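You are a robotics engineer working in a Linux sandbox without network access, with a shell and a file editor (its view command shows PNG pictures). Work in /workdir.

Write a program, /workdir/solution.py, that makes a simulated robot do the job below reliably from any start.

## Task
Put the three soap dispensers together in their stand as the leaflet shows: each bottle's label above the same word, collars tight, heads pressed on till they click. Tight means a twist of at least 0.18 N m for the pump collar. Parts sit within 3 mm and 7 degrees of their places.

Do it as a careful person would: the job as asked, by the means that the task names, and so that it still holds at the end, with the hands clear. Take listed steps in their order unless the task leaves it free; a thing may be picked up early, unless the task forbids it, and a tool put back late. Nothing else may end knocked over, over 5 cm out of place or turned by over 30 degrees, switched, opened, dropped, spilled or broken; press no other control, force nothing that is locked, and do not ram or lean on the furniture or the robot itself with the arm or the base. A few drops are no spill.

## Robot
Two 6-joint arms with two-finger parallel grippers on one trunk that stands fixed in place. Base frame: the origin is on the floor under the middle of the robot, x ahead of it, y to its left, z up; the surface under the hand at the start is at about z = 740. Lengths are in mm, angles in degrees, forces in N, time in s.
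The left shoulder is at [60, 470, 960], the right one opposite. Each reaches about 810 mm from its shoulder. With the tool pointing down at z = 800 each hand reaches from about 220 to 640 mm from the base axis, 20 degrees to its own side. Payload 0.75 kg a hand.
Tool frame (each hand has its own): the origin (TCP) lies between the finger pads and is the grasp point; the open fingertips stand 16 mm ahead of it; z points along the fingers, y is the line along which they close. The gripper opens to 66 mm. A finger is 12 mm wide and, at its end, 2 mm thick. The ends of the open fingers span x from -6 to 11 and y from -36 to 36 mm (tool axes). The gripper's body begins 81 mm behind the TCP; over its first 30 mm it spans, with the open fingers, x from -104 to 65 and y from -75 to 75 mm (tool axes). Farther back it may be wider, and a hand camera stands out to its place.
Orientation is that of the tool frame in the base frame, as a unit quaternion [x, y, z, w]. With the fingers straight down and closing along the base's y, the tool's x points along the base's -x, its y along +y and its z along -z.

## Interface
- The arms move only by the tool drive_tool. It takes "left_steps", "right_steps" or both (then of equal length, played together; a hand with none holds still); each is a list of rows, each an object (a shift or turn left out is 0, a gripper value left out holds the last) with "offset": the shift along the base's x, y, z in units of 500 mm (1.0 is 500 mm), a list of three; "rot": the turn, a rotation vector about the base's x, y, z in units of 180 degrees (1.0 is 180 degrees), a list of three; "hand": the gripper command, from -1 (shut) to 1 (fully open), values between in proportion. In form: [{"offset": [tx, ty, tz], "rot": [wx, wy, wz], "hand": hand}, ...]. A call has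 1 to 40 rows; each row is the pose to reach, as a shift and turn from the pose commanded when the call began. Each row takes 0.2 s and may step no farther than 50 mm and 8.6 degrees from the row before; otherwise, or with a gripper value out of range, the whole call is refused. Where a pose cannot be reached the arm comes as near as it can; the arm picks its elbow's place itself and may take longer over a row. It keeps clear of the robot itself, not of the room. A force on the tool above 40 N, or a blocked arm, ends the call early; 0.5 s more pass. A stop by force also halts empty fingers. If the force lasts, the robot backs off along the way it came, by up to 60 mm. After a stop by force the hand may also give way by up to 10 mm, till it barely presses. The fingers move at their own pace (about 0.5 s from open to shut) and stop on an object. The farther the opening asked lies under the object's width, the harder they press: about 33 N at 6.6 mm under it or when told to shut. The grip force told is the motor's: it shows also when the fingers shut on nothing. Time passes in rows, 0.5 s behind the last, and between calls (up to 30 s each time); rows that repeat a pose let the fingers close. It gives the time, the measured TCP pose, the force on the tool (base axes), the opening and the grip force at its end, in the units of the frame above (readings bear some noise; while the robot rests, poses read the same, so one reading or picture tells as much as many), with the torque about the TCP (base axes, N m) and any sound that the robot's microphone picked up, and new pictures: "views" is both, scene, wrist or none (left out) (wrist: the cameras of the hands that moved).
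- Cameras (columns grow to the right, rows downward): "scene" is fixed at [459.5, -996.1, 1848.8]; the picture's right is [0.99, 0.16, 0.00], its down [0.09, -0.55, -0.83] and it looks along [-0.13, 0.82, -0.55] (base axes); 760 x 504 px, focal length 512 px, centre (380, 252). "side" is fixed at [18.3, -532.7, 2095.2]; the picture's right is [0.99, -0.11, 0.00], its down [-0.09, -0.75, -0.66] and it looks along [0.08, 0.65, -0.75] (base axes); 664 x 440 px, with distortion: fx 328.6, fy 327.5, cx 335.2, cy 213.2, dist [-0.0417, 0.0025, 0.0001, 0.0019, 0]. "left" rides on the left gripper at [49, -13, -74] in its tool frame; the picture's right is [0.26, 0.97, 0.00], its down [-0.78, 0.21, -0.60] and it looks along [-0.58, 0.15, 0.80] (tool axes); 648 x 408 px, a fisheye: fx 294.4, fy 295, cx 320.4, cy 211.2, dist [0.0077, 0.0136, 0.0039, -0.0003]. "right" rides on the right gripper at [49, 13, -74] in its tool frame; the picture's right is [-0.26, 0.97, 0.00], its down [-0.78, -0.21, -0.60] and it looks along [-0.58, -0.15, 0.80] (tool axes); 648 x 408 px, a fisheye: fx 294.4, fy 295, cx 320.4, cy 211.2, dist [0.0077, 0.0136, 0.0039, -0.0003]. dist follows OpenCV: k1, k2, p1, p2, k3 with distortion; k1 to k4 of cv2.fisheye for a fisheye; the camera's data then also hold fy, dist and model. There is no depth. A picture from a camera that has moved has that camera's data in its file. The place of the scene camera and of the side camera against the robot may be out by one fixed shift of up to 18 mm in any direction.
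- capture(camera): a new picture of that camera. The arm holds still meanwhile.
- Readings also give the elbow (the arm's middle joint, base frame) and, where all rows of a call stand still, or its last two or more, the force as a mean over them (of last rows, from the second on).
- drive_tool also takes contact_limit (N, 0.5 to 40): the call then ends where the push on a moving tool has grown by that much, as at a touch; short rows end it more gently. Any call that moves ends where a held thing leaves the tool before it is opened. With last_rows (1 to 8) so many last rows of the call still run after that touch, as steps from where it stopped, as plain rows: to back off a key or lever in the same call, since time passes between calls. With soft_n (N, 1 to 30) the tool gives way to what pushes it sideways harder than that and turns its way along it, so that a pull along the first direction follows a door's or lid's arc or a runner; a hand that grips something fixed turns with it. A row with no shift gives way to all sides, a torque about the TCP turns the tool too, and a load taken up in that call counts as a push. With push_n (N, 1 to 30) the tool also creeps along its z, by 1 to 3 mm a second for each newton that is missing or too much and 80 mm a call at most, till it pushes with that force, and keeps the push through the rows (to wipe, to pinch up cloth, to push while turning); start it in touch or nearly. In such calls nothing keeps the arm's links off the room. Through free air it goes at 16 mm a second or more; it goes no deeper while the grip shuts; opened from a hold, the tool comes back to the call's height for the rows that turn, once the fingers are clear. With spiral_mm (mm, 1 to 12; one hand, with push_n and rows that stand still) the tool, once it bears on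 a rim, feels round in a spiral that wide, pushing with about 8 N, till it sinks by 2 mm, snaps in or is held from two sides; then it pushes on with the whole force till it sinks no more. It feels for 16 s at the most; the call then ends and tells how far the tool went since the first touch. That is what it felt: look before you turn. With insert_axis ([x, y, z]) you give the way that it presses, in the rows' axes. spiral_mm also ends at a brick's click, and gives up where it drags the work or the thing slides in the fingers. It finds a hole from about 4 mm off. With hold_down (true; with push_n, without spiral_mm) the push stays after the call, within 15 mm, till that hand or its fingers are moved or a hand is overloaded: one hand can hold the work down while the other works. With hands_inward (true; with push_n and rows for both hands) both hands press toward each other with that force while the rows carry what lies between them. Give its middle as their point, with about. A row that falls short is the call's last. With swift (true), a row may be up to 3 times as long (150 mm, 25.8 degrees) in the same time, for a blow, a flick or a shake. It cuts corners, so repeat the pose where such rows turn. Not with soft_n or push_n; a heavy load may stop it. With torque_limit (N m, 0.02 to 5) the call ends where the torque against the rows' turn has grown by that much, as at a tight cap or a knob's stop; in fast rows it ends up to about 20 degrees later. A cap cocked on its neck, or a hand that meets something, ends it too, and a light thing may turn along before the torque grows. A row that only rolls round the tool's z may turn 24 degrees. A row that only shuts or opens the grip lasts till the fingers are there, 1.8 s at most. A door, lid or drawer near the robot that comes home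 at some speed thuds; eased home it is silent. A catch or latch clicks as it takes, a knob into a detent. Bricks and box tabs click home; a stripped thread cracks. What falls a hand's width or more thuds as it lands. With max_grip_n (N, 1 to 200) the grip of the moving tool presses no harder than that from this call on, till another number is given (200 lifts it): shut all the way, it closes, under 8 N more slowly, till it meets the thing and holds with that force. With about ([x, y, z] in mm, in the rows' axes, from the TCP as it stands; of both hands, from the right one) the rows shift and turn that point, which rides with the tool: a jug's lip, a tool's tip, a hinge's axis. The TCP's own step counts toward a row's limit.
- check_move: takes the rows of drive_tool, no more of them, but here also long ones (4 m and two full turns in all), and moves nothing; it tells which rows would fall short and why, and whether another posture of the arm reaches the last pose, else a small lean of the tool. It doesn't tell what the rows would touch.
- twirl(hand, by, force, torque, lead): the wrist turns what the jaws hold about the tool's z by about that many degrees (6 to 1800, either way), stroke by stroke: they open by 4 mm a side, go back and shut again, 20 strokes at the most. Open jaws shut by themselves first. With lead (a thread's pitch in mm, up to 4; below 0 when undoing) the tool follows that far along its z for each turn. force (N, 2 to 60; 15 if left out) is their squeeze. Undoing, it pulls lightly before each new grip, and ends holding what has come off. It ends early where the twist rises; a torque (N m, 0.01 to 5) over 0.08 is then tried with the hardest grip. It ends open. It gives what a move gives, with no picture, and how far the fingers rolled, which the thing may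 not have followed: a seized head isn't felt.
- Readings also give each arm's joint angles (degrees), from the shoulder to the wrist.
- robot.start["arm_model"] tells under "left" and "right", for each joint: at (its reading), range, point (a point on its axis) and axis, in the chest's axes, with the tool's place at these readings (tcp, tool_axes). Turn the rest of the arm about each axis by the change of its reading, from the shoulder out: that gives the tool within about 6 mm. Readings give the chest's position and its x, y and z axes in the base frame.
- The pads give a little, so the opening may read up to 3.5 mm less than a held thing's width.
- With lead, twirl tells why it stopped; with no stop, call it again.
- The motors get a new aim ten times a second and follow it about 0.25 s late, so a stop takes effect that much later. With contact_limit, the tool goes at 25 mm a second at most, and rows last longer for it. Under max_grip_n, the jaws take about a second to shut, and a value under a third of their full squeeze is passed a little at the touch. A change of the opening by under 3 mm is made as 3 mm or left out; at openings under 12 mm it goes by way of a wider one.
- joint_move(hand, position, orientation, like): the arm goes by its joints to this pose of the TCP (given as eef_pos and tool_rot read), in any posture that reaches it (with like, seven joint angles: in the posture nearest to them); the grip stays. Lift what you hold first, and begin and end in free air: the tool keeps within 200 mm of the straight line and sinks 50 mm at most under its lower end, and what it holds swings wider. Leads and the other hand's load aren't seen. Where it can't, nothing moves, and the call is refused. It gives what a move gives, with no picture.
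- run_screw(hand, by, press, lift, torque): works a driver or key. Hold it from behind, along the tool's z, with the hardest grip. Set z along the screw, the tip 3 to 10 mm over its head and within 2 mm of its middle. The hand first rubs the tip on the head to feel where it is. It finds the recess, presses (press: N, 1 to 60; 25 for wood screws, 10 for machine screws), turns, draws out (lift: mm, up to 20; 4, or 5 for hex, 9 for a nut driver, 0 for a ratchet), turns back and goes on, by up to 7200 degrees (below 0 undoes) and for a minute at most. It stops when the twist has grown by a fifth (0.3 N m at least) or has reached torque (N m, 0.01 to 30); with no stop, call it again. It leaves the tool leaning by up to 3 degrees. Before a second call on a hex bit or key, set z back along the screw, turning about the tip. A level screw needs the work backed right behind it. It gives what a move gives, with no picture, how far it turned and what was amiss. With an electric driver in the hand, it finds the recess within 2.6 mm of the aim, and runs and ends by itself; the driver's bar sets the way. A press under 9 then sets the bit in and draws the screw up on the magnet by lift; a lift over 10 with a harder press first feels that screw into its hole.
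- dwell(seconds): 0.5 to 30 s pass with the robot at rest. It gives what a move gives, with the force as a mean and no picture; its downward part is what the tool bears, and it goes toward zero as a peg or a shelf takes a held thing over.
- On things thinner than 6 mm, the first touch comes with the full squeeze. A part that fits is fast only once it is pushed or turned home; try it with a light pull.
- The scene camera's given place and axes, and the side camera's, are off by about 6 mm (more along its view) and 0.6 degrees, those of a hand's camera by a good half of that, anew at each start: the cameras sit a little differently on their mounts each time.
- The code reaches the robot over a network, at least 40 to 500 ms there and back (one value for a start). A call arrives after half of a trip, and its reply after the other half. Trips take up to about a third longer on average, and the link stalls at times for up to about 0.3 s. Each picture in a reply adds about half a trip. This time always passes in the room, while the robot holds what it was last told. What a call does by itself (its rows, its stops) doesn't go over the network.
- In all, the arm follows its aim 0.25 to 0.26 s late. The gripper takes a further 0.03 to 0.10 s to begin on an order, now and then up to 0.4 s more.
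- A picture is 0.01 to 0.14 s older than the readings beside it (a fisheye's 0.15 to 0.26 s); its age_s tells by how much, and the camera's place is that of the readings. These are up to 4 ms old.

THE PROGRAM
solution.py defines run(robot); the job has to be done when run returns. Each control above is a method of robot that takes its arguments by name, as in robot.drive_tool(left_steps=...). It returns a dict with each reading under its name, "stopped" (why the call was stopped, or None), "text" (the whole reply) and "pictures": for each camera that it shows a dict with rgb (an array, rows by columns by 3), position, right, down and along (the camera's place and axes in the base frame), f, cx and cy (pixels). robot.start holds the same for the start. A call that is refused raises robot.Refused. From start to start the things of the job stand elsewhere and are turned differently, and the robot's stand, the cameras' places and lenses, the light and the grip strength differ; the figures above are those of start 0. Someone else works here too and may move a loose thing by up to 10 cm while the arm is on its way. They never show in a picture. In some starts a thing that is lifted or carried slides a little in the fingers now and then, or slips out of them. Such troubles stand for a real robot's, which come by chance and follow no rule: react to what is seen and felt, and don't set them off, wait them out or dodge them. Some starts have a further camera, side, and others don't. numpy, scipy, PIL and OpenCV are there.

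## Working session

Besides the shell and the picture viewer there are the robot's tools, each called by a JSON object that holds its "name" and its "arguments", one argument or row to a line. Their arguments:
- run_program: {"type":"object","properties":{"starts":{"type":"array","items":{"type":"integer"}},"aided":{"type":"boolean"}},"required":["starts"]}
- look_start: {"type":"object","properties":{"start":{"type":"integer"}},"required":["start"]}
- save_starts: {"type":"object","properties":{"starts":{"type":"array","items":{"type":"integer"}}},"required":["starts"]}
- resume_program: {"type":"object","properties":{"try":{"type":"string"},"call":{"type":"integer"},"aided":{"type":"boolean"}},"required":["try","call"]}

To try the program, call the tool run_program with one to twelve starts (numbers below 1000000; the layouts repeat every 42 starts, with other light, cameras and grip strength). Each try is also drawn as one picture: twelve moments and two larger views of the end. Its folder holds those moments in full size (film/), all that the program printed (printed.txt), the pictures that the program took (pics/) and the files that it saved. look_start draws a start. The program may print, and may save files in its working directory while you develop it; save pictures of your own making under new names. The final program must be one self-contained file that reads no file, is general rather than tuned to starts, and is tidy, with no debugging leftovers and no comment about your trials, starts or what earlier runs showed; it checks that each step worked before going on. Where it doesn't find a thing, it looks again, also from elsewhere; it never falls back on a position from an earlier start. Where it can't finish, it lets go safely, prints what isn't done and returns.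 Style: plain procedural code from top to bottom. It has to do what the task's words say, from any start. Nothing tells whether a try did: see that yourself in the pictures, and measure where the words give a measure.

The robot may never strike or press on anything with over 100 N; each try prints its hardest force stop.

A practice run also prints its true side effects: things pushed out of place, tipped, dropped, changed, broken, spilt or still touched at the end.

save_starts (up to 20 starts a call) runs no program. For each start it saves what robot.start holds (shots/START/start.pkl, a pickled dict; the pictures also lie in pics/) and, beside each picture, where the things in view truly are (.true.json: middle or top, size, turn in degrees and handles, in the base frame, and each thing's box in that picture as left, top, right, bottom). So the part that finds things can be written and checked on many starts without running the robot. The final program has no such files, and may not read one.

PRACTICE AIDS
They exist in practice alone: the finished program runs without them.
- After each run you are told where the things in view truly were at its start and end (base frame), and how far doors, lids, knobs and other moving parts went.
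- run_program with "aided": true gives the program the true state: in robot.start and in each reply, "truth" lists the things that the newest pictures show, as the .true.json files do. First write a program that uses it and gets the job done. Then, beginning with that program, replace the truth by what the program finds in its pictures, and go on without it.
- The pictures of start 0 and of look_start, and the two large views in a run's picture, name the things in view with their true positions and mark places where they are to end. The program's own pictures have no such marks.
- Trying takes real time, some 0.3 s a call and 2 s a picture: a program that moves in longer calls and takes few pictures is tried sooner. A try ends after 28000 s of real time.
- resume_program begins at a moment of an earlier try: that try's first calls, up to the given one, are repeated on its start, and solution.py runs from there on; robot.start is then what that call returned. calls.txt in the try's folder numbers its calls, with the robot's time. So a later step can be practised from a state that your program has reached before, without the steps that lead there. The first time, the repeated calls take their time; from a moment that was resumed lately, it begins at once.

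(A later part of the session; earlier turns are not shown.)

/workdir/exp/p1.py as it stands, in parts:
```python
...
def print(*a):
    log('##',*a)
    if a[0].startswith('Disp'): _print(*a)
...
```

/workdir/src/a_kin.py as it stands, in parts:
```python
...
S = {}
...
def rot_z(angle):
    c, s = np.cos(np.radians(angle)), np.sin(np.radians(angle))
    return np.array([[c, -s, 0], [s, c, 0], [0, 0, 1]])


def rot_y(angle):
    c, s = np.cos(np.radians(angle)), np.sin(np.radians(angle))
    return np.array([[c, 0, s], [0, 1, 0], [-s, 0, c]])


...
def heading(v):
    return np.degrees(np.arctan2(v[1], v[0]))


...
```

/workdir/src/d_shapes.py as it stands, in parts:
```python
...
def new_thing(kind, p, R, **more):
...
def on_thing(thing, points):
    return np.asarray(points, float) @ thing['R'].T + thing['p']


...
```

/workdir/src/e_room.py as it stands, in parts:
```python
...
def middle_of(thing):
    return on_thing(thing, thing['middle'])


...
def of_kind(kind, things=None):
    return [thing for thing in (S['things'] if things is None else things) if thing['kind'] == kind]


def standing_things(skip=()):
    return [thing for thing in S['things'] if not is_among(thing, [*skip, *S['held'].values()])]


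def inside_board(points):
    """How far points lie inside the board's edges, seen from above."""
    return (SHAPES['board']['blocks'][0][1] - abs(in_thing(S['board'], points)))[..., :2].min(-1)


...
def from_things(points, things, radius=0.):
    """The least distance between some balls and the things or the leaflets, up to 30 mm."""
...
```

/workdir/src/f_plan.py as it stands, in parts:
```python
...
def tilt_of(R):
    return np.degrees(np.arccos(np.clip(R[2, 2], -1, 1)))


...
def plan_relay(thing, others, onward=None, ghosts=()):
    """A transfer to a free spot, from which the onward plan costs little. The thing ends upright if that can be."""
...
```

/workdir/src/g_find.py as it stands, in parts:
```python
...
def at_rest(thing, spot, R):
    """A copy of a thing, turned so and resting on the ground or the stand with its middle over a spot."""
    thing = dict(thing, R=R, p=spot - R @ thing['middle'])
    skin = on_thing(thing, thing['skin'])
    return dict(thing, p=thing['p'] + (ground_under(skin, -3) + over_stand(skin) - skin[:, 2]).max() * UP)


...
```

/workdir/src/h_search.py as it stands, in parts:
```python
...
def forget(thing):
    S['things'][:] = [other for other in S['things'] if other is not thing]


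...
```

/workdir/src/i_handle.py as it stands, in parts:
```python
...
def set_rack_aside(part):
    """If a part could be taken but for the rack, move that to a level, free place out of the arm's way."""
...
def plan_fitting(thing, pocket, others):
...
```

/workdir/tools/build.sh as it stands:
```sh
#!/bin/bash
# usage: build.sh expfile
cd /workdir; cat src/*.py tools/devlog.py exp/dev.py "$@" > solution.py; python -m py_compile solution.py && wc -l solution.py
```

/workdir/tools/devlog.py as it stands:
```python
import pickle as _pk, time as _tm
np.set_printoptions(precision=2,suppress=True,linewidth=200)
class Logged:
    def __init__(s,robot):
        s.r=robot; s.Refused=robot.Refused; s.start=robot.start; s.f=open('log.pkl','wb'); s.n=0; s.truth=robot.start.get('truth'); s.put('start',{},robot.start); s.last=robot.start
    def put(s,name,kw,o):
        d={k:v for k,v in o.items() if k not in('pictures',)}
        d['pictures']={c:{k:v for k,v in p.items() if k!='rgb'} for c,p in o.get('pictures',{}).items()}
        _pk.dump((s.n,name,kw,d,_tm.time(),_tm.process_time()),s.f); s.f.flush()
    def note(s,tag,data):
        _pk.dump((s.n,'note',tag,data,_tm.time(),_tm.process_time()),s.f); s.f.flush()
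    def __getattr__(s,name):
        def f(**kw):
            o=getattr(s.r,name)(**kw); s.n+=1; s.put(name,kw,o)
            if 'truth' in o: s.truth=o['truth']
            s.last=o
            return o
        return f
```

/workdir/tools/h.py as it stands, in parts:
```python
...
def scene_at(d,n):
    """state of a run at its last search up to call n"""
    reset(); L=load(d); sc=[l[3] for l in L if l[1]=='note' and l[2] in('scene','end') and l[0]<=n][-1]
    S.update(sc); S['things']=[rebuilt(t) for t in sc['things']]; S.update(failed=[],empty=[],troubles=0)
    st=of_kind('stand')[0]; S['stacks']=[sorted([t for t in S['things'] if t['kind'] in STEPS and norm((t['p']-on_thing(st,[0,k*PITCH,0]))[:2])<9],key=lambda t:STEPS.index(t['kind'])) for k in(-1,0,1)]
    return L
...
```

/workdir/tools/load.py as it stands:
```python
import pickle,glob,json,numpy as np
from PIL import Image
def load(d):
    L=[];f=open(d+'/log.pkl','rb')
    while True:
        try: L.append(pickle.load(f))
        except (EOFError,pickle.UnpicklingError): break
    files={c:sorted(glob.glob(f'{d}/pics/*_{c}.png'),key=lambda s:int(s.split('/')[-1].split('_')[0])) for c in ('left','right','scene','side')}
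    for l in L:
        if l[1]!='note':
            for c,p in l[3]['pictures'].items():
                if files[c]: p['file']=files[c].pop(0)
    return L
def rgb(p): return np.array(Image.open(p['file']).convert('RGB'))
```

```bash
cd /workdir; cat > /tmp/pm.py <<'E'
exec(open('/workdir/tools/h.py').read())
def pl(p): return 'inf' if p['cost']==np.inf else '%s %.0f %.0f/%.0f'%(p['hand'][0],p['cost'],heading(-p['grip'][:,0]),tilt_of(-p['grip'])*np.sign(-p['grip'][2,0]+1e-9))
r=np.random.default_rng(1)
moved=[]
def relay(t,plan): moved.append(plan['p']-t['p'])
for d in sys.argv[1:]:
  d=glob.glob('runs/'+d)[-1]
  for trial in range(7):
    L=scene_at(d,10**6); S.update(lost=[],rack_home=None)
    for s in S['stacks']:
        for t in s[2:]: forget(t)
        del s[2:]
    rack=of_kind('rack')[0]
    for y in (-55,55): S['things'].append(new_thing('pump',on_thing(rack,[0,y,86]),np.eye(3)))
    t=new_thing('pump',[0,0,0],np.eye(3))
    while 1:
        t=at_rest(t,rack['p']*[1,1,0]+r.normal(0,70,3)*[1,1,0],rot_z(r.uniform(0,360))@rot_y(83))
        if from_things(on_thing(t,t['skin']),S['things'])>0 and from_things(np.linspace(*on_thing(t,[[0,0,-73],[0,0,30]]),12),S['things'])>4 and inside_board(middle_of(t))>0: break
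    S['things'].append(t); o=standing_things([t]); t0=time.process_time()
    a=plan_fitting(t,0,o); b=plan_relay(t,o) if a['cost']==np.inf else a; c=set_rack_aside(t) if b['cost']==np.inf else ''
    print(d[-4:],rack['p'].round(),middle_of(t).round(),'yaw %.0f'%heading(t['R'][:,2]),'fit',pl(a),'relay',pl(b),c,moved[-1].round() if c else '','cpu %.0f'%(time.process_time()-t0),flush=True)
E
python /tmp/pm.py 024_start1291 024_start1269 > /tmp/o1 & python /tmp/pm.py 024_start1301 024_start1295 > /tmp/o2; wait; cat /tmp/o1 /tmp/o2
```

```text
1291 [ 548. -324.  750.] [ 358. -457.  758.] yaw 100 fit r 67 -0/35 relay r 67 -0/35   cpu 0
1291 [ 548. -324.  750.] [ 522. -181.  758.] yaw 14 fit inf relay r 88 -8/90   cpu 1
1291 [ 548. -324.  750.] [ 462. -372.  758.] yaw -58 fit r 78 30/35 relay r 78 30/35   cpu 0
1291 [ 548. -324.  750.] [ 612. -326.  758.] yaw 99 fit inf relay inf True [-93.   0.  -1.] cpu 2
1291 [ 548. -324.  750.] [ 433. -307.  758.] yaw -38 fit r 129 45/55 relay r 129 45/55   cpu 0
1291 [ 548. -324.  750.] [ 472. -222.  758.] yaw -178 fit r 99 0/55 relay r 99 0/55   cpu 0
1291 [ 548. -324.  750.] [ 474. -387.  758.] yaw 83 fit r 90 -30/45 relay r 90 -30/45   cpu 0
1269 [ 543. -180.  750.] [ 430. -102.  758.] yaw -75 fit r 77 15/55 relay r 77 15/55   cpu 0
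1269 [ 543. -180.  750.] [469. -52. 758.] yaw -143 fit r 178 135/-55 relay r 178 135/-55   cpu 0
1269 [ 543. -180.  750.] [ 462. -211.  758.] yaw 56 fit inf relay r 108 -15/80   cpu 1
1269 [ 543. -180.  750.] [ 465. -173.  758.] yaw 104 fit r 86 0/55 relay r 86 0/55   cpu 0
1269 [ 543. -180.  750.] [431. -53. 758.] yaw -142 fit inf relay r 118 -30/80   cpu 1
1269 [ 543. -180.  750.] [ 496. -277.  758.] yaw -19 fit r 108 30/55 relay r 108 30/55   cpu 0
1269 [ 543. -180.  750.] [ 426. -121.  758.] yaw -60 fit r 113 45/55 relay r 113 45/55   cpu 0
1301 [ 508. -201.  753.] [ 319. -333.  762.] yaw 100 fit r 116 -180/-55 relay r 116 -180/-55   cpu 0
1301 [ 508. -201.  753.] [482. -58. 762.] yaw 14 fit inf relay r 105 180/105   cpu 1
1301 [ 508. -201.  753.] [ 423. -249.  762.] yaw -58 fit r 76 30/35 relay r 76 30/35   cpu 0
1301 [ 508. -201.  753.] [ 572. -202.  762.] yaw 99 fit inf relay inf True [-93. -59.  -1.] cpu 1
1301 [ 508. -201.  753.] [ 393. -183.  762.] yaw -38 fit r 127 45/45 relay r 127 45/45   cpu 0
1301 [ 508. -201.  753.] [432. -99. 762.] yaw -178 fit inf relay r 88 178/-90   cpu 1
1301 [ 508. -201.  753.] [ 435. -264.  762.] yaw 83 fit r 89 -15/55 relay r 89 -15/55   cpu 0
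1295 [ 549. -142.  751.] [436. -64. 759.] yaw -75 fit r 81 15/55 relay r 81 15/55   cpu 0
1295 [ 549. -142.  751.] [474. -14. 759.] yaw -143 fit r 124 165/-55 relay r 124 165/-55   cpu 0
1295 [ 549. -142.  751.] [ 467. -172.  759.] yaw 56 fit inf relay inf True [-112.  176.   -1.] cpu 2
1295 [ 549. -142.  751.] [ 470. -135.  759.] yaw 104 fit l 93 0/35 relay l 93 0/35   cpu 0
1295 [ 549. -142.  751.] [437. -15. 759.] yaw -142 fit inf relay l 122 15/-105   cpu 1
1295 [ 549. -142.  751.] [ 502. -239.  759.] yaw -19 fit r 113 30/55 relay r 113 30/55   cpu 0
1295 [ 549. -142.  751.] [431. -83. 759.] yaw -60 fit r 120 -165/-55 relay r 120 -165/-55   cpu 0
```

```bash
cd /workdir; tools/build.sh exp/p1.py exp/d1.py
```

```text
2522 solution.py
```

{"name": "run_program", "arguments": {
  "starts": [1308,1314,1316,1317,1322,1324,1327,1328,1329,1332,1335,1339],
  "aided": true
}}

```text
start 1308: the program ran to its end; ended at 1605 s after 372 calls; force stops 0; side effects: none; picture: runs/025_start1308/film.png
truly, at the start (base frame, mm): dispenser stand middle [477.0, -34.0, 769.0], turned -92.0 degrees; blue dispenser bottle middle [561.0, 265.0, 805.0], turned -22.0 degrees; neck seal middle [475.0, 267.0, 756.0], turned 76.0 degrees; soap pump middle [509.0, -270.0, 816.0], turned -92.0 degrees; pump spring middle [275.0, -151.0, 760.0], turned 96.0 degrees; green dispenser bottle middle [381.0, 384.0, 805.0], turned 105.0 degrees; neck seal middle [315.0, 311.0, 756.0], turned 92.0 degrees; soap pump middle [507.0, -325.0, 816.0], turned -92.0 degrees; pump spring middle [381.0, 121.0, 760.0], turned -134.0 degrees; orange dispenser bottle middle [299.0, 42.0, 805.0], turned -108.0 degrees; neck seal middle [569.0, 70.0, 756.0], turned 162.0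 degrees; soap pump middle [505.0, -380.0, 816.0], turned -92.0 degrees; pump spring middle [353.0, -58.0, 760.0], turned 61.0 degrees; pump collar middle [330.0, -108.0, 761.0], turned 52.0 degrees; pump head middle [257.0, -303.0, 762.0], turned -15.0 degrees; pump collar middle [553.0, -82.0, 761.0], turned -142.0 degrees
truly, at the end (base frame, mm): dispenser stand middle [307.0, -50.0, 769.0], turned -94.0 degrees; blue dispenser bottle middle [561.0, 265.0, 805.0], turned -22.0 degrees; neck seal middle [475.0, 267.0, 756.0], turned 76.0 degrees; soap pump middle [509.0, -270.0, 816.0], turned -92.0 degrees; pump spring middle [394.0, -242.0, 760.0], turned 66.0 degrees; green dispenser bottle middle [380.0, 384.0, 805.0], turned 105.0 degrees; neck seal middle [315.0, 311.0, 756.0], turned 92.0 degrees; soap pump middle [507.0, -325.0, 816.0], turned -92.0 degrees; pump spring middle [333.0, 247.0, 760.0], turned 141.0 degrees; orange dispenser bottle middle [425.0, 194.0, 805.0], turned -120.0 degrees; neck seal middle [573.0, 58.0, 756.0], turned 159.0 degrees; soap pump middle [505.0, -380.0, 816.0], turned -92.0 degrees; pump spring middle [380.0, -379.0, 760.0], turned 31.0 degrees; pump collar middle [368.0, -321.0, 761.0], turned -136.0 degrees; pump head middle [412.0, -162.0, 762.0], turned -64.0 degrees; pump collar middle [612.0, -107.0, 757.0], turned 11.0 degrees
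Dispenser 1: not done: head
Dispenser 2: not done: head
Dispenser 3: not done: head

start 1314: the program ran to its end; ended at 1560 s after 322 calls; force stops 0; side effects: sd spring2 on the floor; picture: runs/025_start1314/film.png
truly, at the start (base frame, mm): dispenser stand middle [519.0, 221.0, 769.0], turned -92.0 degrees; blue dispenser bottle middle [361.0, 483.0, 805.0], turned -82.0 degrees; neck seal middle [301.0, 368.0, 756.0], turned -27.0 degrees; soap pump middle [549.0, -15.0, 816.0], turned -92.0 degrees; pump spring middle [413.0, 182.0, 760.0], turned 176.0 degrees; green dispenser bottle middle [415.0, 621.0, 805.0], turned -132.0 degrees; neck seal middle [417.0, 256.0, 756.0], turned 153.0 degrees; soap pump middle [547.0, -70.0, 816.0], turned -92.0 degrees; pump spring middle [313.0, 215.0, 760.0], turned 160.0 degrees; orange dispenser bottle middle [522.0, 466.0, 805.0], turned -177.0 degrees; neck seal middle [589.0, 242.0, 756.0], turned -121.0 degrees; soap pump middle [545.0, -125.0, 816.0], turned -92.0 degrees; pump spring middle [339.0, 30.0, 760.0], turned 85.0 degrees; pump collar middle [628.0, 494.0, 761.0], turned 133.0 degrees; pump head middle [394.0, 38.0, 762.0], turned 81.0 degrees; pump collar middle [543.0, 540.0, 761.0], turned -125.0 degrees
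truly, at the end (base frame, mm): dispenser stand middle [323.0, -51.0, 769.0], turned -91.0 degrees; blue dispenser bottle middle [361.0, 483.0, 805.0], turned -82.0 degrees; neck seal middle [374.0, 136.0, 756.0], turned 67.0 degrees; soap pump middle [549.0, -16.0, 816.0], turned -92.0 degrees; pump spring middle [420.0, 97.0, 760.0], turned 146.0 degrees; green dispenser bottle middle [415.0, 621.0, 805.0], turned -132.0 degrees; neck seal middle [401.0, 377.0, 756.0], turned 168.0 degrees; soap pump middle [547.0, -70.0, 816.0], turned -92.0 degrees; pump spring middle [440.0, 528.0, 760.0], turned -174.0 degrees; orange dispenser bottle middle [522.0, 466.0, 805.0], turned -177.0 degrees; neck seal middle [589.0, 242.0, 756.0], turned -121.0 degrees; soap pump middle [545.0, -125.0, 816.0], turned -92.0 degrees; pump collar middle [629.0, 480.0, 761.0], turned 133.0 degrees; pump collar middle [543.0, 540.0, 761.0], turned -125.0 degrees; pump head middle [432.0, -178.0, 762.0], turned 105.0 degrees; pump collar middle [434.0, -109.0, 761.0], turned -29.0 degrees
Dispenser 1: not done: spring, head
Dispenser 2: not done: spring, head
Dispenser 3: not done: spring, head

start 1316: the program ran to its end; ended at 1606 s after 383 calls; force stops 0; side effects: sd pump2 on the floor; picture: runs/025_start1316/film.png
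truly, at the start (base frame, mm): dispenser stand middle [516.0, 4.0, 769.0], turned -91.0 degrees; blue dispenser bottle middle [494.0, 191.0, 805.0], turned 147.0 degrees; neck seal middle [617.0, 363.0, 756.0], turned 149.0 degrees; soap pump middle [554.0, -232.0, 816.0], turned -91.0 degrees; pump spring middle [411.0, 163.0, 760.0], turned -158.0 degrees; green dispenser bottle middle [473.0, 401.0, 805.0], turned -174.0 degrees; neck seal middle [367.0, 295.0, 756.0], turned 175.0 degrees; soap pump middle [553.0, -287.0, 816.0], turned -91.0 degrees; pump spring middle [453.0, 75.0, 760.0], turned 68.0 degrees; orange dispenser bottle middle [322.0, 128.0, 805.0], turned 145.0 degrees; neck seal middle [618.0, -43.0, 756.0], turned -96.0 degrees; soap pump middle [552.0, -342.0, 816.0], turned -91.0 degrees; pump spring middle [417.0, 76.0, 760.0], turned 63.0 degrees; pump collar middle [625.0, 149.0, 761.0], turned -27.0 degrees; pump head middle [411.0, -131.0, 762.0], turned -108.0 degrees; pump collar middle [614.0, 251.0, 761.0], turned 174.0 degrees
truly, at the end (base frame, mm): dispenser stand middle [326.0, -47.0, 769.0], turned -90.0 degrees; blue dispenser bottle middle [325.0, 44.0, 817.0], turned -90.0 degrees; neck seal middle [326.0, -47.0, 869.0], turned 105.0 degrees; soap pump middle [325.0, 43.0, 854.0], turned 123.0 degrees; pump spring middle [411.0, 163.0, 760.0], turned -158.0 degrees; green dispenser bottle middle [326.0, -47.0, 817.0], turned -90.0 degrees; neck seal middle [325.0, 43.0, 869.0], turned 139.0 degrees; soap pump middle [327.0, -138.0, 854.0], turned -45.0 degrees; pump spring middle [351.0, 181.0, 760.0], turned -153.0 degrees; orange dispenser bottle middle [326.0, -137.0, 817.0], turned -88.0 degrees; neck seal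 middle [326.0, -137.0, 869.0], turned -4.0 degrees; soap pump middle [155.0, 156.0, 53.0], turned 105.0 degrees; pump spring middle [309.0, 225.0, 760.0], turned 68.0 degrees; pump collar middle [625.0, 149.0, 761.0], turned -27.0 degrees; pump head middle [315.0, -296.0, 762.0], turned -88.0 degrees; pump collar middle [613.0, 251.0, 761.0], turned 174.0 degrees
Dispenser 1: not done: collar, spring, head
Dispenser 2: not done: pump, collar, spring, head
Dispenser 3: not done: collar, spring, head

start 1317: the program ran to its end; ended at 1555 s after 426 calls; force stops 0; side effects: none; picture: runs/025_start1317/film.png
truly, at the start (base frame, mm): dispenser stand middle [612.0, 137.0, 769.0], turned -89.0 degrees; blue dispenser bottle middle [466.0, 616.0, 805.0], turned -121.0 degrees; neck seal middle [494.0, 429.0, 756.0], turned 48.0 degrees; soap pump middle [566.0, -58.0, 816.0], turned -90.0 degrees; pump spring middle [451.0, 92.0, 760.0], turned 180.0 degrees; green dispenser bottle middle [490.0, 318.0, 805.0], turned 6.0 degrees; neck seal middle [574.0, 614.0, 756.0], turned 177.0 degrees; soap pump middle [566.0, -113.0, 816.0], turned -90.0 degrees; pump spring middle [297.0, 224.0, 760.0], turned 18.0 degrees; orange dispenser bottle middle [351.0, 432.0, 805.0], turned -148.0 degrees; neck seal middle [393.0, 548.0, 756.0], turned -52.0 degrees; soap pump middle [566.0, -168.0, 816.0], turned -90.0 degrees; pump spring middle [348.0, 147.0, 760.0], turned -131.0 degrees; pump collar middle [513.0, 105.0, 761.0], turned 152.0 degrees; pump head middle [319.0, -20.0, 762.0], turned -1.0 degrees; pump collar middle [426.0, -19.0, 761.0], turned 51.0 degrees
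truly, at the end (base frame, mm): dispenser stand middle [333.0, -54.0, 769.0], turned -91.0 degrees; blue dispenser bottle middle [466.0, 615.0, 805.0], turned -121.0 degrees; neck seal middle [490.0, 431.0, 756.0], turned 55.0 degrees; soap pump middle [566.0, -59.0, 816.0], turned -90.0 degrees; pump spring middle [453.0, -158.0, 760.0], turned -127.0 degrees; green dispenser bottle middle [490.0, 318.0, 805.0], turned 6.0 degrees; soap pump middle [566.0, -114.0, 816.0], turned -90.0 degrees; pump spring middle [297.0, 224.0, 760.0], turned 18.0 degrees; orange dispenser bottle middle [350.0, 431.0, 805.0], turned -146.0 degrees; neck seal middle [417.0, 536.0, 756.0], turned -53.0 degrees; soap pump middle [566.0, -169.0, 816.0], turned -90.0 degrees; pump spring middle [449.0, -93.0, 760.0], turned 140.0 degrees; pump collar middle [366.0, 293.0, 761.0], turned 15.0 degrees; pump head middle [566.0, 486.0, 762.0], turned 91.0 degrees; pump collar middle [448.0, -226.0, 761.0], turned -114.0 degrees; pump head middle [437.0, -323.0, 750.0], turned -91.0 degrees
Dispenser 1: not done: collar, spring, head
Dispenser 2: not done: collar, spring, head
Dispenser 3: not done: collar, spring, head

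start 1322: the program ran to its end; ended at 1631 s after 311 calls; force stops 0; side effects: none; picture: runs/025_start1322/film.png
truly, at the start (base frame, mm): dispenser stand middle [521.0, 22.0, 769.0], turned -88.0 degrees; blue dispenser bottle middle [620.0, 410.0, 805.0], turned -125.0 degrees; neck seal middle [625.0, 221.0, 756.0], turned 120.0 degrees; soap pump middle [568.0, -212.0, 816.0], turned -88.0 degrees; pump spring middle [441.0, -15.0, 760.0], turned 147.0 degrees; green dispenser bottle middle [483.0, 394.0, 805.0], turned -130.0 degrees; neck seal middle [485.0, 301.0, 756.0], turned -34.0 degrees; soap pump middle [569.0, -267.0, 816.0], turned -88.0 degrees; pump spring middle [353.0, 141.0, 760.0], turned -27.0 degrees; orange dispenser bottle middle [318.0, 258.0, 805.0], turned 140.0 degrees; neck seal middle [400.0, 356.0, 756.0], turned -14.0 degrees; soap pump middle [571.0, -322.0, 816.0], turned -88.0 degrees; pump spring middle [494.0, -339.0, 760.0], turned -171.0 degrees; pump collar middle [387.0, 233.0, 761.0], turned -97.0 degrees; pump head middle [345.0, 72.0, 762.0], turned -4.0 degrees; pump collar middle [601.0, 53.0, 761.0], turned 47.0 degrees
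truly, at the end (base frame, mm): dispenser stand middle [329.0, -52.0, 769.0], turned -88.0 degrees; blue dispenser bottle middle [620.0, 410.0, 805.0], turned -125.0 degrees; neck seal middle [412.0, 136.0, 756.0], turned -10.0 degrees; soap pump middle [568.0, -212.0, 816.0], turned -88.0 degrees; pump spring middle [440.0, -394.0, 760.0], turned 82.0 degrees; green dispenser bottle middle [483.0, 394.0, 805.0], turned -130.0 degrees; soap pump middle [569.0, -267.0, 816.0], turned -88.0 degrees; orange dispenser bottle middle [318.0, 258.0, 805.0], turned 140.0 degrees; neck seal middle [400.0, 356.0, 756.0], turned -14.0 degrees; soap pump middle [571.0, -322.0, 816.0], turned -88.0 degrees; pump spring middle [492.0, -328.0, 760.0], turned -168.0 degrees; pump collar middle [389.0, 232.0, 761.0], turned -98.0 degrees; pump head middle [573.0, 306.0, 762.0], turned 30.0 degrees; pump collar middle [339.0, -43.0, 781.0], turned 97.0 degrees; pump head middle [444.0, -240.0, 762.0], turned -67.0 degrees; pump collar middle [331.0, -268.0, 761.0], turned 106.0 degrees
Dispenser 1: not done: head
Dispenser 2: not done: head
Dispenser 3: not done: head

start 1324: the program ran to its end; ended at 1692 s after 384 calls; force stops 0; side effects: sd pump0 on the floor; picture: runs/025_start1324/film.png
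truly, at the start (base frame, mm): dispenser stand middle [565.0, 214.0, 769.0], turned -89.0 degrees; blue dispenser bottle middle [672.0, 395.0, 805.0], turned 169.0 degrees; neck seal middle [527.0, 433.0, 756.0], turned -127.0 degrees; soap pump middle [610.0, -20.0, 816.0], turned -89.0 degrees; pump spring middle [336.0, 310.0, 760.0], turned -158.0 degrees; green dispenser bottle middle [461.0, 600.0, 805.0], turned -61.0 degrees; neck seal middle [396.0, 490.0, 756.0], turned -1.0 degrees; soap pump middle [611.0, -75.0, 816.0], turned -89.0 degrees; pump spring middle [456.0, 69.0, 760.0], turned -78.0 degrees; orange dispenser bottle middle [446.0, 272.0, 805.0], turned 97.0 degrees; soap pump middle [613.0, -130.0, 816.0], turned -89.0 degrees; pump spring middle [464.0, -63.0, 760.0], turned -170.0 degrees; pump collar middle [569.0, 651.0, 761.0], turned 110.0 degrees; pump head middle [509.0, -34.0, 762.0], turned 5.0 degrees; pump collar middle [380.0, 74.0, 761.0], turned 51.0 degrees; pump head middle [403.0, 192.0, 762.0], turned 141.0 degrees
truly, at the end (base frame, mm): dispenser stand middle [381.0, -53.0, 769.0], turned -88.0 degrees; blue dispenser bottle middle [378.0, 38.0, 817.0], turned -89.0 degrees; soap pump middle [522.0, 9.0, 9.0], turned -75.0 degrees; green dispenser bottle middle [381.0, -52.0, 817.0], turned -88.0 degrees; neck seal middle [383.0, -143.0, 869.0], turned 175.0 degrees; soap pump middle [379.0, 38.0, 854.0], turned -57.0 degrees; pump spring middle [349.0, 626.0, 760.0], turned -6.0 degrees; orange dispenser bottle middle [383.0, -142.0, 817.0], turned -89.0 degrees; soap pump middle [381.0, -51.0, 854.0], turned 10.0 degrees; pump spring middle [492.0, -198.0, 760.0], turned -50.0 degrees; pump collar middle [569.0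, 651.0, 761.0], turned 110.0 degrees; pump head middle [509.0, -34.0, 762.0], turned 5.0 degrees; pump collar middle [576.0, 484.0, 761.0], turned 102.0 degrees; pump head middle [519.0, 519.0, 762.0], turned 120.0 degrees; pump collar middle [348.0, 444.0, 761.0], turned -169.0 degrees; pump head middle [622.0, -219.0, 762.0], turned 110.0 degrees
Dispenser 1: not done: collar, spring, head
Dispenser 2: not done: collar, spring, head
Dispenser 3: not done: pump, collar, spring, head

start 1327: the program ran to its end; ended at 1648 s after 444 calls; force stops 0; side effects: none; picture: runs/025_start1327/film.png
truly, at the start (base frame, mm): dispenser stand middle [517.0, 63.0, 769.0], turned -92.0 degrees; blue dispenser bottle middle [507.0, 362.0, 805.0], turned -51.0 degrees; soap pump middle [550.0, -173.0, 816.0], turned -92.0 degrees; pump spring middle [415.0, -3.0, 760.0], turned -150.0 degrees; green dispenser bottle middle [391.0, 303.0, 805.0], turned 58.0 degrees; neck seal middle [637.0, 424.0, 756.0], turned 43.0 degrees; soap pump middle [548.0, -228.0, 816.0], turned -92.0 degrees; pump spring middle [314.0, 263.0, 760.0], turned -73.0 degrees; orange dispenser bottle middle [618.0, 87.0, 805.0], turned 81.0 degrees; neck seal middle [501.0, 493.0, 756.0], turned -137.0 degrees; soap pump middle [547.0, -283.0, 816.0], turned -92.0 degrees; pump spring middle [369.0, 109.0, 760.0], turned -153.0 degrees; pump collar middle [582.0, 369.0, 761.0], turned -136.0 degrees; pump head middle [584.0, -362.0, 762.0], turned 0.0 degrees; pump collar middle [363.0, 405.0, 761.0], turned -144.0 degrees; pump head middle [315.0, -151.0, 762.0], turned 53.0 degrees
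truly, at the end (base frame, mm): dispenser stand middle [347.0, -34.0, 769.0], turned -87.0 degrees; blue dispenser bottle middle [507.0, 362.0, 805.0], turned -51.0 degrees; neck seal middle [528.0, 421.0, 756.0], turned -97.0 degrees; soap pump middle [550.0, -173.0, 816.0], turned -92.0 degrees; pump spring middle [419.0, 435.0, 760.0], turned -106.0 degrees; green dispenser bottle middle [391.0, 303.0, 805.0], turned 58.0 degrees; neck seal middle [640.0, 421.0, 756.0], turned 42.0 degrees; soap pump middle [548.0, -228.0, 816.0], turned -92.0 degrees; orange dispenser bottle middle [618.0, 87.0, 805.0], turned 81.0 degrees; neck seal middle [501.0, 493.0, 756.0], turned -137.0 degrees; soap pump middle [547.0, -283.0, 816.0], turned -92.0 degrees; pump collar middle [582.0, 369.0, 761.0], turned -136.0 degrees; pump head middle [444.0, 93.0, 762.0], turned -87.0 degrees; pump collar middle [363.0, 405.0, 761.0], turned -144.0 degrees; pump head middle [410.0, -163.0, 762.0], turned 177.0 degrees; pump collar middle [457.0, 25.0, 761.0], turned 130.0 degrees
Dispenser 1: not done: spring, head
Dispenser 2: not done: spring, head
Dispenser 3: not done: spring, head

start 1328: the program ran to its end; ended at 1591 s after 397 calls; force stops 0; side effects: none; picture: runs/025_start1328/film.png
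truly, at the start (base frame, mm): dispenser stand middle [518.0, -13.0, 769.0], turned -89.0 degrees; blue dispenser bottle middle [462.0, 397.0, 805.0], turned -152.0 degrees; neck seal middle [429.0, 202.0, 756.0], turned -2.0 degrees; soap pump middle [561.0, -248.0, 816.0], turned -89.0 degrees; pump spring middle [326.0, 27.0, 760.0], turned 124.0 degrees; green dispenser bottle middle [619.0, 267.0, 805.0], turned 73.0 degrees; neck seal middle [526.0, 415.0, 756.0], turned -69.0 degrees; soap pump middle [562.0, -303.0, 816.0], turned -89.0 degrees; pump spring middle [440.0, 238.0, 760.0], turned 7.0 degrees; orange dispenser bottle middle [500.0, 185.0, 805.0], turned -144.0 degrees; neck seal middle [298.0, 257.0, 756.0], turned 73.0 degrees; soap pump middle [563.0, -358.0, 816.0], turned -89.0 degrees; pump spring middle [585.0, -8.0, 760.0], turned 5.0 degrees; pump collar middle [361.0, 273.0, 761.0], turned -68.0 degrees; pump head middle [424.0, -435.0, 762.0], turned 94.0 degrees; pump collar middle [416.0, -33.0, 761.0], turned -50.0 degrees
truly, at the end (base frame, mm): dispenser stand middle [333.0, -53.0, 769.0], turned -91.0 degrees; blue dispenser bottle middle [462.0, 397.0, 805.0], turned -152.0 degrees; soap pump middle [561.0, -248.0, 816.0], turned -89.0 degrees; pump spring middle [435.0, -20.0, 760.0], turned 91.0 degrees; green dispenser bottle middle [619.0, 267.0, 805.0], turned 73.0 degrees; soap pump middle [562.0, -303.0, 816.0], turned -89.0 degrees; orange dispenser bottle middle [500.0, 184.0, 805.0], turned -144.0 degrees; soap pump middle [563.0, -358.0, 816.0], turned -89.0 degrees; pump spring middle [451.0, -175.0, 760.0], turned 75.0 degrees; pump collar middle [361.0, 273.0, 761.0], turned -68.0 degrees; pump head middle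 [462.0, -274.0, 762.0], turned 152.0 degrees; pump collar middle [421.0, -66.0, 761.0], turned 70.0 degrees; pump head middle [348.0, -292.0, 762.0], turned 115.0 degrees; pump collar middle [399.0, -412.0, 761.0], turned 75.0 degrees; pump head middle [443.0, -336.0, 762.0], turned 119.0 degrees; pump holder middle [562.0, -303.0, 794.0], turned -89.0 degrees
Dispenser 1: not done: spring, head
Dispenser 2: not done: spring, head
Dispenser 3: not done: spring, head

start 1329: the program ran to its end; ended at 1590 s after 360 calls; force stops 0; side effects: none; picture: runs/025_start1329/film.png
truly, at the start (base frame, mm): dispenser stand middle [510.0, 157.0, 769.0], turned -90.0 degrees; blue dispenser bottle middle [539.0, 452.0, 805.0], turned -84.0 degrees; neck seal middle [427.0, 199.0, 756.0], turned 107.0 degrees; soap pump middle [551.0, -78.0, 816.0], turned -90.0 degrees; pump spring middle [350.0, 302.0, 760.0], turned 148.0 degrees; green dispenser bottle middle [511.0, 544.0, 805.0], turned -19.0 degrees; neck seal middle [322.0, 419.0, 756.0], turned 88.0 degrees; soap pump middle [551.0, -133.0, 816.0], turned -90.0 degrees; pump spring middle [440.0, -34.0, 760.0], turned 115.0 degrees; orange dispenser bottle middle [604.0, 325.0, 805.0], turned -151.0 degrees; neck seal middle [412.0, 248.0, 756.0], turned -112.0 degrees; soap pump middle [551.0, -188.0, 816.0], turned -90.0 degrees; pump spring middle [480.0, -51.0, 760.0], turned -122.0 degrees; pump collar middle [608.0, 413.0, 761.0], turned -174.0 degrees; pump head middle [315.0, -62.0, 762.0], turned 23.0 degrees; pump collar middle [290.0, 338.0, 761.0], turned -69.0 degrees
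truly, at the end (base frame, mm): dispenser stand middle [322.0, -52.0, 769.0], turned -89.0 degrees; blue dispenser bottle middle [539.0, 452.0, 805.0], turned -84.0 degrees; neck seal middle [409.0, 344.0, 756.0], turned 116.0 degrees; soap pump middle [551.0, -78.0, 816.0], turned -90.0 degrees; pump spring middle [350.0, 302.0, 760.0], turned 148.0 degrees; green dispenser bottle middle [511.0, 544.0, 805.0], turned -19.0 degrees; neck seal middle [315.0, 411.0, 756.0], turned 82.0 degrees; soap pump middle [551.0, -133.0, 816.0], turned -90.0 degrees; pump spring middle [404.0, -23.0, 760.0], turned 168.0 degrees; orange dispenser bottle middle [604.0, 325.0, 805.0], turned -151.0 degrees; soap pump middle [551.0, -188.0, 816.0], turned -90.0 degrees; pump spring middle [311.0, -132.0, 772.0], turned 177.0 degrees; pump collar middle [604.0, 389.0, 761.0], turned -177.0 degrees; pump head middle [432.0, -223.0, 762.0], turned 1.0 degrees; pump collar middle [315.0, 328.0, 761.0], turned -154.0 degrees; pump head middle [402.0, -213.0, 761.0], turned 147.0 degrees
Dispenser 1: not done: collar, spring, head
Dispenser 2: not done: collar, spring, head
Dispenser 3: not done: collar, spring, head

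start 1332: the program ran to its end; ended at 1567 s after 405 calls; force stops 0; side effects: none; picture: runs/025_start1332/film.png
truly, at the start (base frame, mm): dispenser stand middle [564.0, 120.0, 769.0], turned -92.0 degrees; blue dispenser bottle middle [616.0, 522.0, 805.0], turned 47.0 degrees; neck seal middle [629.0, 335.0, 756.0], turned 12.0 degrees; soap pump middle [597.0, -116.0, 816.0], turned -92.0 degrees; pump spring middle [480.0, 330.0, 760.0], turned 52.0 degrees; green dispenser bottle middle [374.0, 391.0, 805.0], turned -143.0 degrees; neck seal middle [695.0, 494.0, 750.0], turned 143.0 degrees; soap pump middle [596.0, -171.0, 816.0], turned -92.0 degrees; pump spring middle [337.0, -156.0, 760.0], turned -42.0 degrees; orange dispenser bottle middle [655.0, 196.0, 805.0], turned 73.0 degrees; neck seal middle [481.0, 2.0, 756.0], turned -14.0 degrees; soap pump middle [594.0, -226.0, 816.0], turned -92.0 degrees; pump spring middle [368.0, -88.0, 760.0], turned 68.0 degrees; pump collar middle [535.0, 366.0, 761.0], turned -102.0 degrees; pump head middle [391.0, 145.0, 762.0], turned -124.0 degrees; pump collar middle [503.0, 434.0, 761.0], turned 8.0 degrees
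truly, at the end (base frame, mm): dispenser stand middle [367.0, -53.0, 769.0], turned -93.0 degrees; blue dispenser bottle middle [615.0, 522.0, 805.0], turned 47.0 degrees; neck seal middle [625.0, 251.0, 756.0], turned -81.0 degrees; soap pump middle [597.0, -116.0, 816.0], turned -92.0 degrees; pump spring middle [374.0, 162.0, 760.0], turned 65.0 degrees; green dispenser bottle middle [374.0, 391.0, 805.0], turned -143.0 degrees; neck seal middle [696.0, 494.0, 750.0], turned 145.0 degrees; soap pump middle [596.0, -171.0, 816.0], turned -92.0 degrees; pump spring middle [470.0, -199.0, 760.0], turned -56.0 degrees; orange dispenser bottle middle [655.0, 196.0, 805.0], turned 73.0 degrees; neck seal middle [360.0, 233.0, 756.0], turned -59.0 degrees; soap pump middle [594.0, -226.0, 816.0], turned -92.0 degrees; pump spring middle [429.0, -297.0, 760.0], turned 52.0 degrees; pump collar middle [485.0, -30.0, 761.0], turned 21.0 degrees; pump head middle [455.0, 272.0, 762.0], turned 51.0 degrees; pump collar middle [443.0, 152.0, 761.0], turned 127.0 degrees
Dispenser 1: not done: seal, pump, collar, spring, head
Dispenser 2: not done: seal, pump, collar, spring, head
Dispenser 3: not done: seal, pump, collar, spring, head

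start 1335: the program ran to its end; ended at 1725 s after 404 calls; force stops 0; side effects: sd pump0 on the floor; picture: runs/025_start1335/film.png
truly, at the start (base frame, mm): dispenser stand middle [558.0, 136.0, 769.0], turned -90.0 degrees; blue dispenser bottle middle [419.0, 445.0, 805.0], turned -126.0 degrees; neck seal middle [658.0, 341.0, 756.0], turned 137.0 degrees; soap pump middle [598.0, -99.0, 816.0], turned -90.0 degrees; pump spring middle [329.0, 183.0, 760.0], turned -114.0 degrees; green dispenser bottle middle [496.0, 575.0, 805.0], turned -91.0 degrees; neck seal middle [447.0, 62.0, 756.0], turned 180.0 degrees; soap pump middle [598.0, -154.0, 816.0], turned -90.0 degrees; pump spring middle [389.0, -78.0, 760.0], turned 102.0 degrees; orange dispenser bottle middle [654.0, 88.0, 805.0], turned 70.0 degrees; neck seal middle [629.0, 259.0, 756.0], turned -86.0 degrees; soap pump middle [598.0, -209.0, 816.0], turned -90.0 degrees; pump spring middle [435.0, -272.0, 760.0], turned 32.0 degrees; pump collar middle [478.0, 228.0, 761.0], turned 44.0 degrees; pump head middle [665.0, 185.0, 762.0], turned -168.0 degrees; pump collar middle [358.0, 16.0, 761.0], turned 159.0 degrees
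truly, at the end (base frame, mm): dispenser stand middle [369.0, -51.0, 769.0], turned -90.0 degrees; blue dispenser bottle middle [369.0, 40.0, 817.0], turned -90.0 degrees; soap pump middle [275.0, -49.0, 9.0], turned 113.0 degrees; green dispenser bottle middle [368.0, -50.0, 817.0], turned -90.0 degrees; soap pump middle [369.0, 40.0, 854.0], turned -60.0 degrees; pump spring middle [368.0, -268.0, 760.0], turned 83.0 degrees; orange dispenser bottle middle [369.0, -141.0, 817.0], turned -90.0 degrees; neck seal middle [369.0, -142.0, 869.0], turned -147.0 degrees; soap pump middle [368.0, -50.0, 854.0], turned 41.0 degrees; pump spring middle [435.0, -272.0, 760.0], turned 32.0 degrees; pump collar middle [474.0, 348.0, 761.0], turned 49.0 degrees; pump head middle [665.0, 185.0, 762.0], turned -168.0 degrees; pump collar middle [504.0, -351.0, 749.0], turned 132.0 degrees; pump head middle [551.0, 398.0, 762.0], turned 61.0 degrees; pump collar middle [354.0, 331.0, 761.0], turned 124.0 degrees; pump head middle [481.0, -202.0, 762.0], turned 150.0 degrees
Dispenser 1: not done: collar, spring, head
Dispenser 2: not done: collar, spring, head
Dispenser 3: not done: pump, collar, spring, head

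start 1339: the program ran to its end; ended at 1606 s after 357 calls; force stops 0; side effects: none; picture: runs/025_start1339/film.png
truly, at the start (base frame, mm): dispenser stand middle [514.0, -67.0, 769.0], turned -89.0 degrees; blue dispenser bottle middle [604.0, 187.0, 805.0], turned 66.0 degrees; neck seal middle [409.0, -35.0, 756.0], turned 119.0 degrees; soap pump middle [557.0, -302.0, 816.0], turned -89.0 degrees; pump spring middle [643.0, -110.0, 748.0], turned -55.0 degrees; green dispenser bottle middle [584.0, 351.0, 805.0], turned 78.0 degrees; neck seal middle [486.0, 351.0, 756.0], turned -130.0 degrees; soap pump middle [558.0, -357.0, 816.0], turned -89.0 degrees; pump spring middle [325.0, 16.0, 760.0], turned 175.0 degrees; orange dispenser bottle middle [516.0, 145.0, 805.0], turned -167.0 degrees; neck seal middle [604.0, 268.0, 756.0], turned 4.0 degrees; soap pump middle [558.0, -412.0, 816.0], turned -89.0 degrees; pump spring middle [295.0, 77.0, 760.0], turned -8.0 degrees; pump collar middle [435.0, 318.0, 761.0], turned -70.0 degrees; pump head middle [653.0, -318.0, 749.0], turned 61.0 degrees; pump collar middle [419.0, -222.0, 761.0], turned 142.0 degrees
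truly, at the end (base frame, mm): dispenser stand middle [326.0, -50.0, 769.0], turned -92.0 degrees; blue dispenser bottle middle [604.0, 187.0, 805.0], turned 66.0 degrees; neck seal middle [411.0, -298.0, 756.0], turned 88.0 degrees; soap pump middle [557.0, -302.0, 816.0], turned -89.0 degrees; pump spring middle [340.0, -126.0, 773.0], turned -2.0 degrees; green dispenser bottle middle [584.0, 351.0, 805.0], turned 78.0 degrees; neck seal middle [486.0, 351.0, 756.0], turned -130.0 degrees; soap pump middle [558.0, -357.0, 816.0], turned -89.0 degrees; pump spring middle [331.0, -271.0, 760.0], turned 159.0 degrees; orange dispenser bottle middle [516.0, 145.0, 805.0], turned -167.0 degrees; soap pump middle [558.0, -412.0, 816.0], turned -89.0 degrees; pump spring middle [305.0, 221.0, 760.0], turned 33.0 degrees; pump collar middle [345.0, 161.0, 761.0], turned -135.0 degrees; pump head middle [653.0, -318.0, 749.0], turned 61.0 degrees; pump collar middle [425.0, -381.0, 761.0], turned 112.0 degrees; pump head middle [428.0, -464.0, 762.0], turned -90.0 degrees
Dispenser 1: not done: seal, pump, collar, spring, head
Dispenser 2: not done: seal, pump, collar, spring, head
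Dispenser 3: not done: seal, pump, collar, spring, head
```

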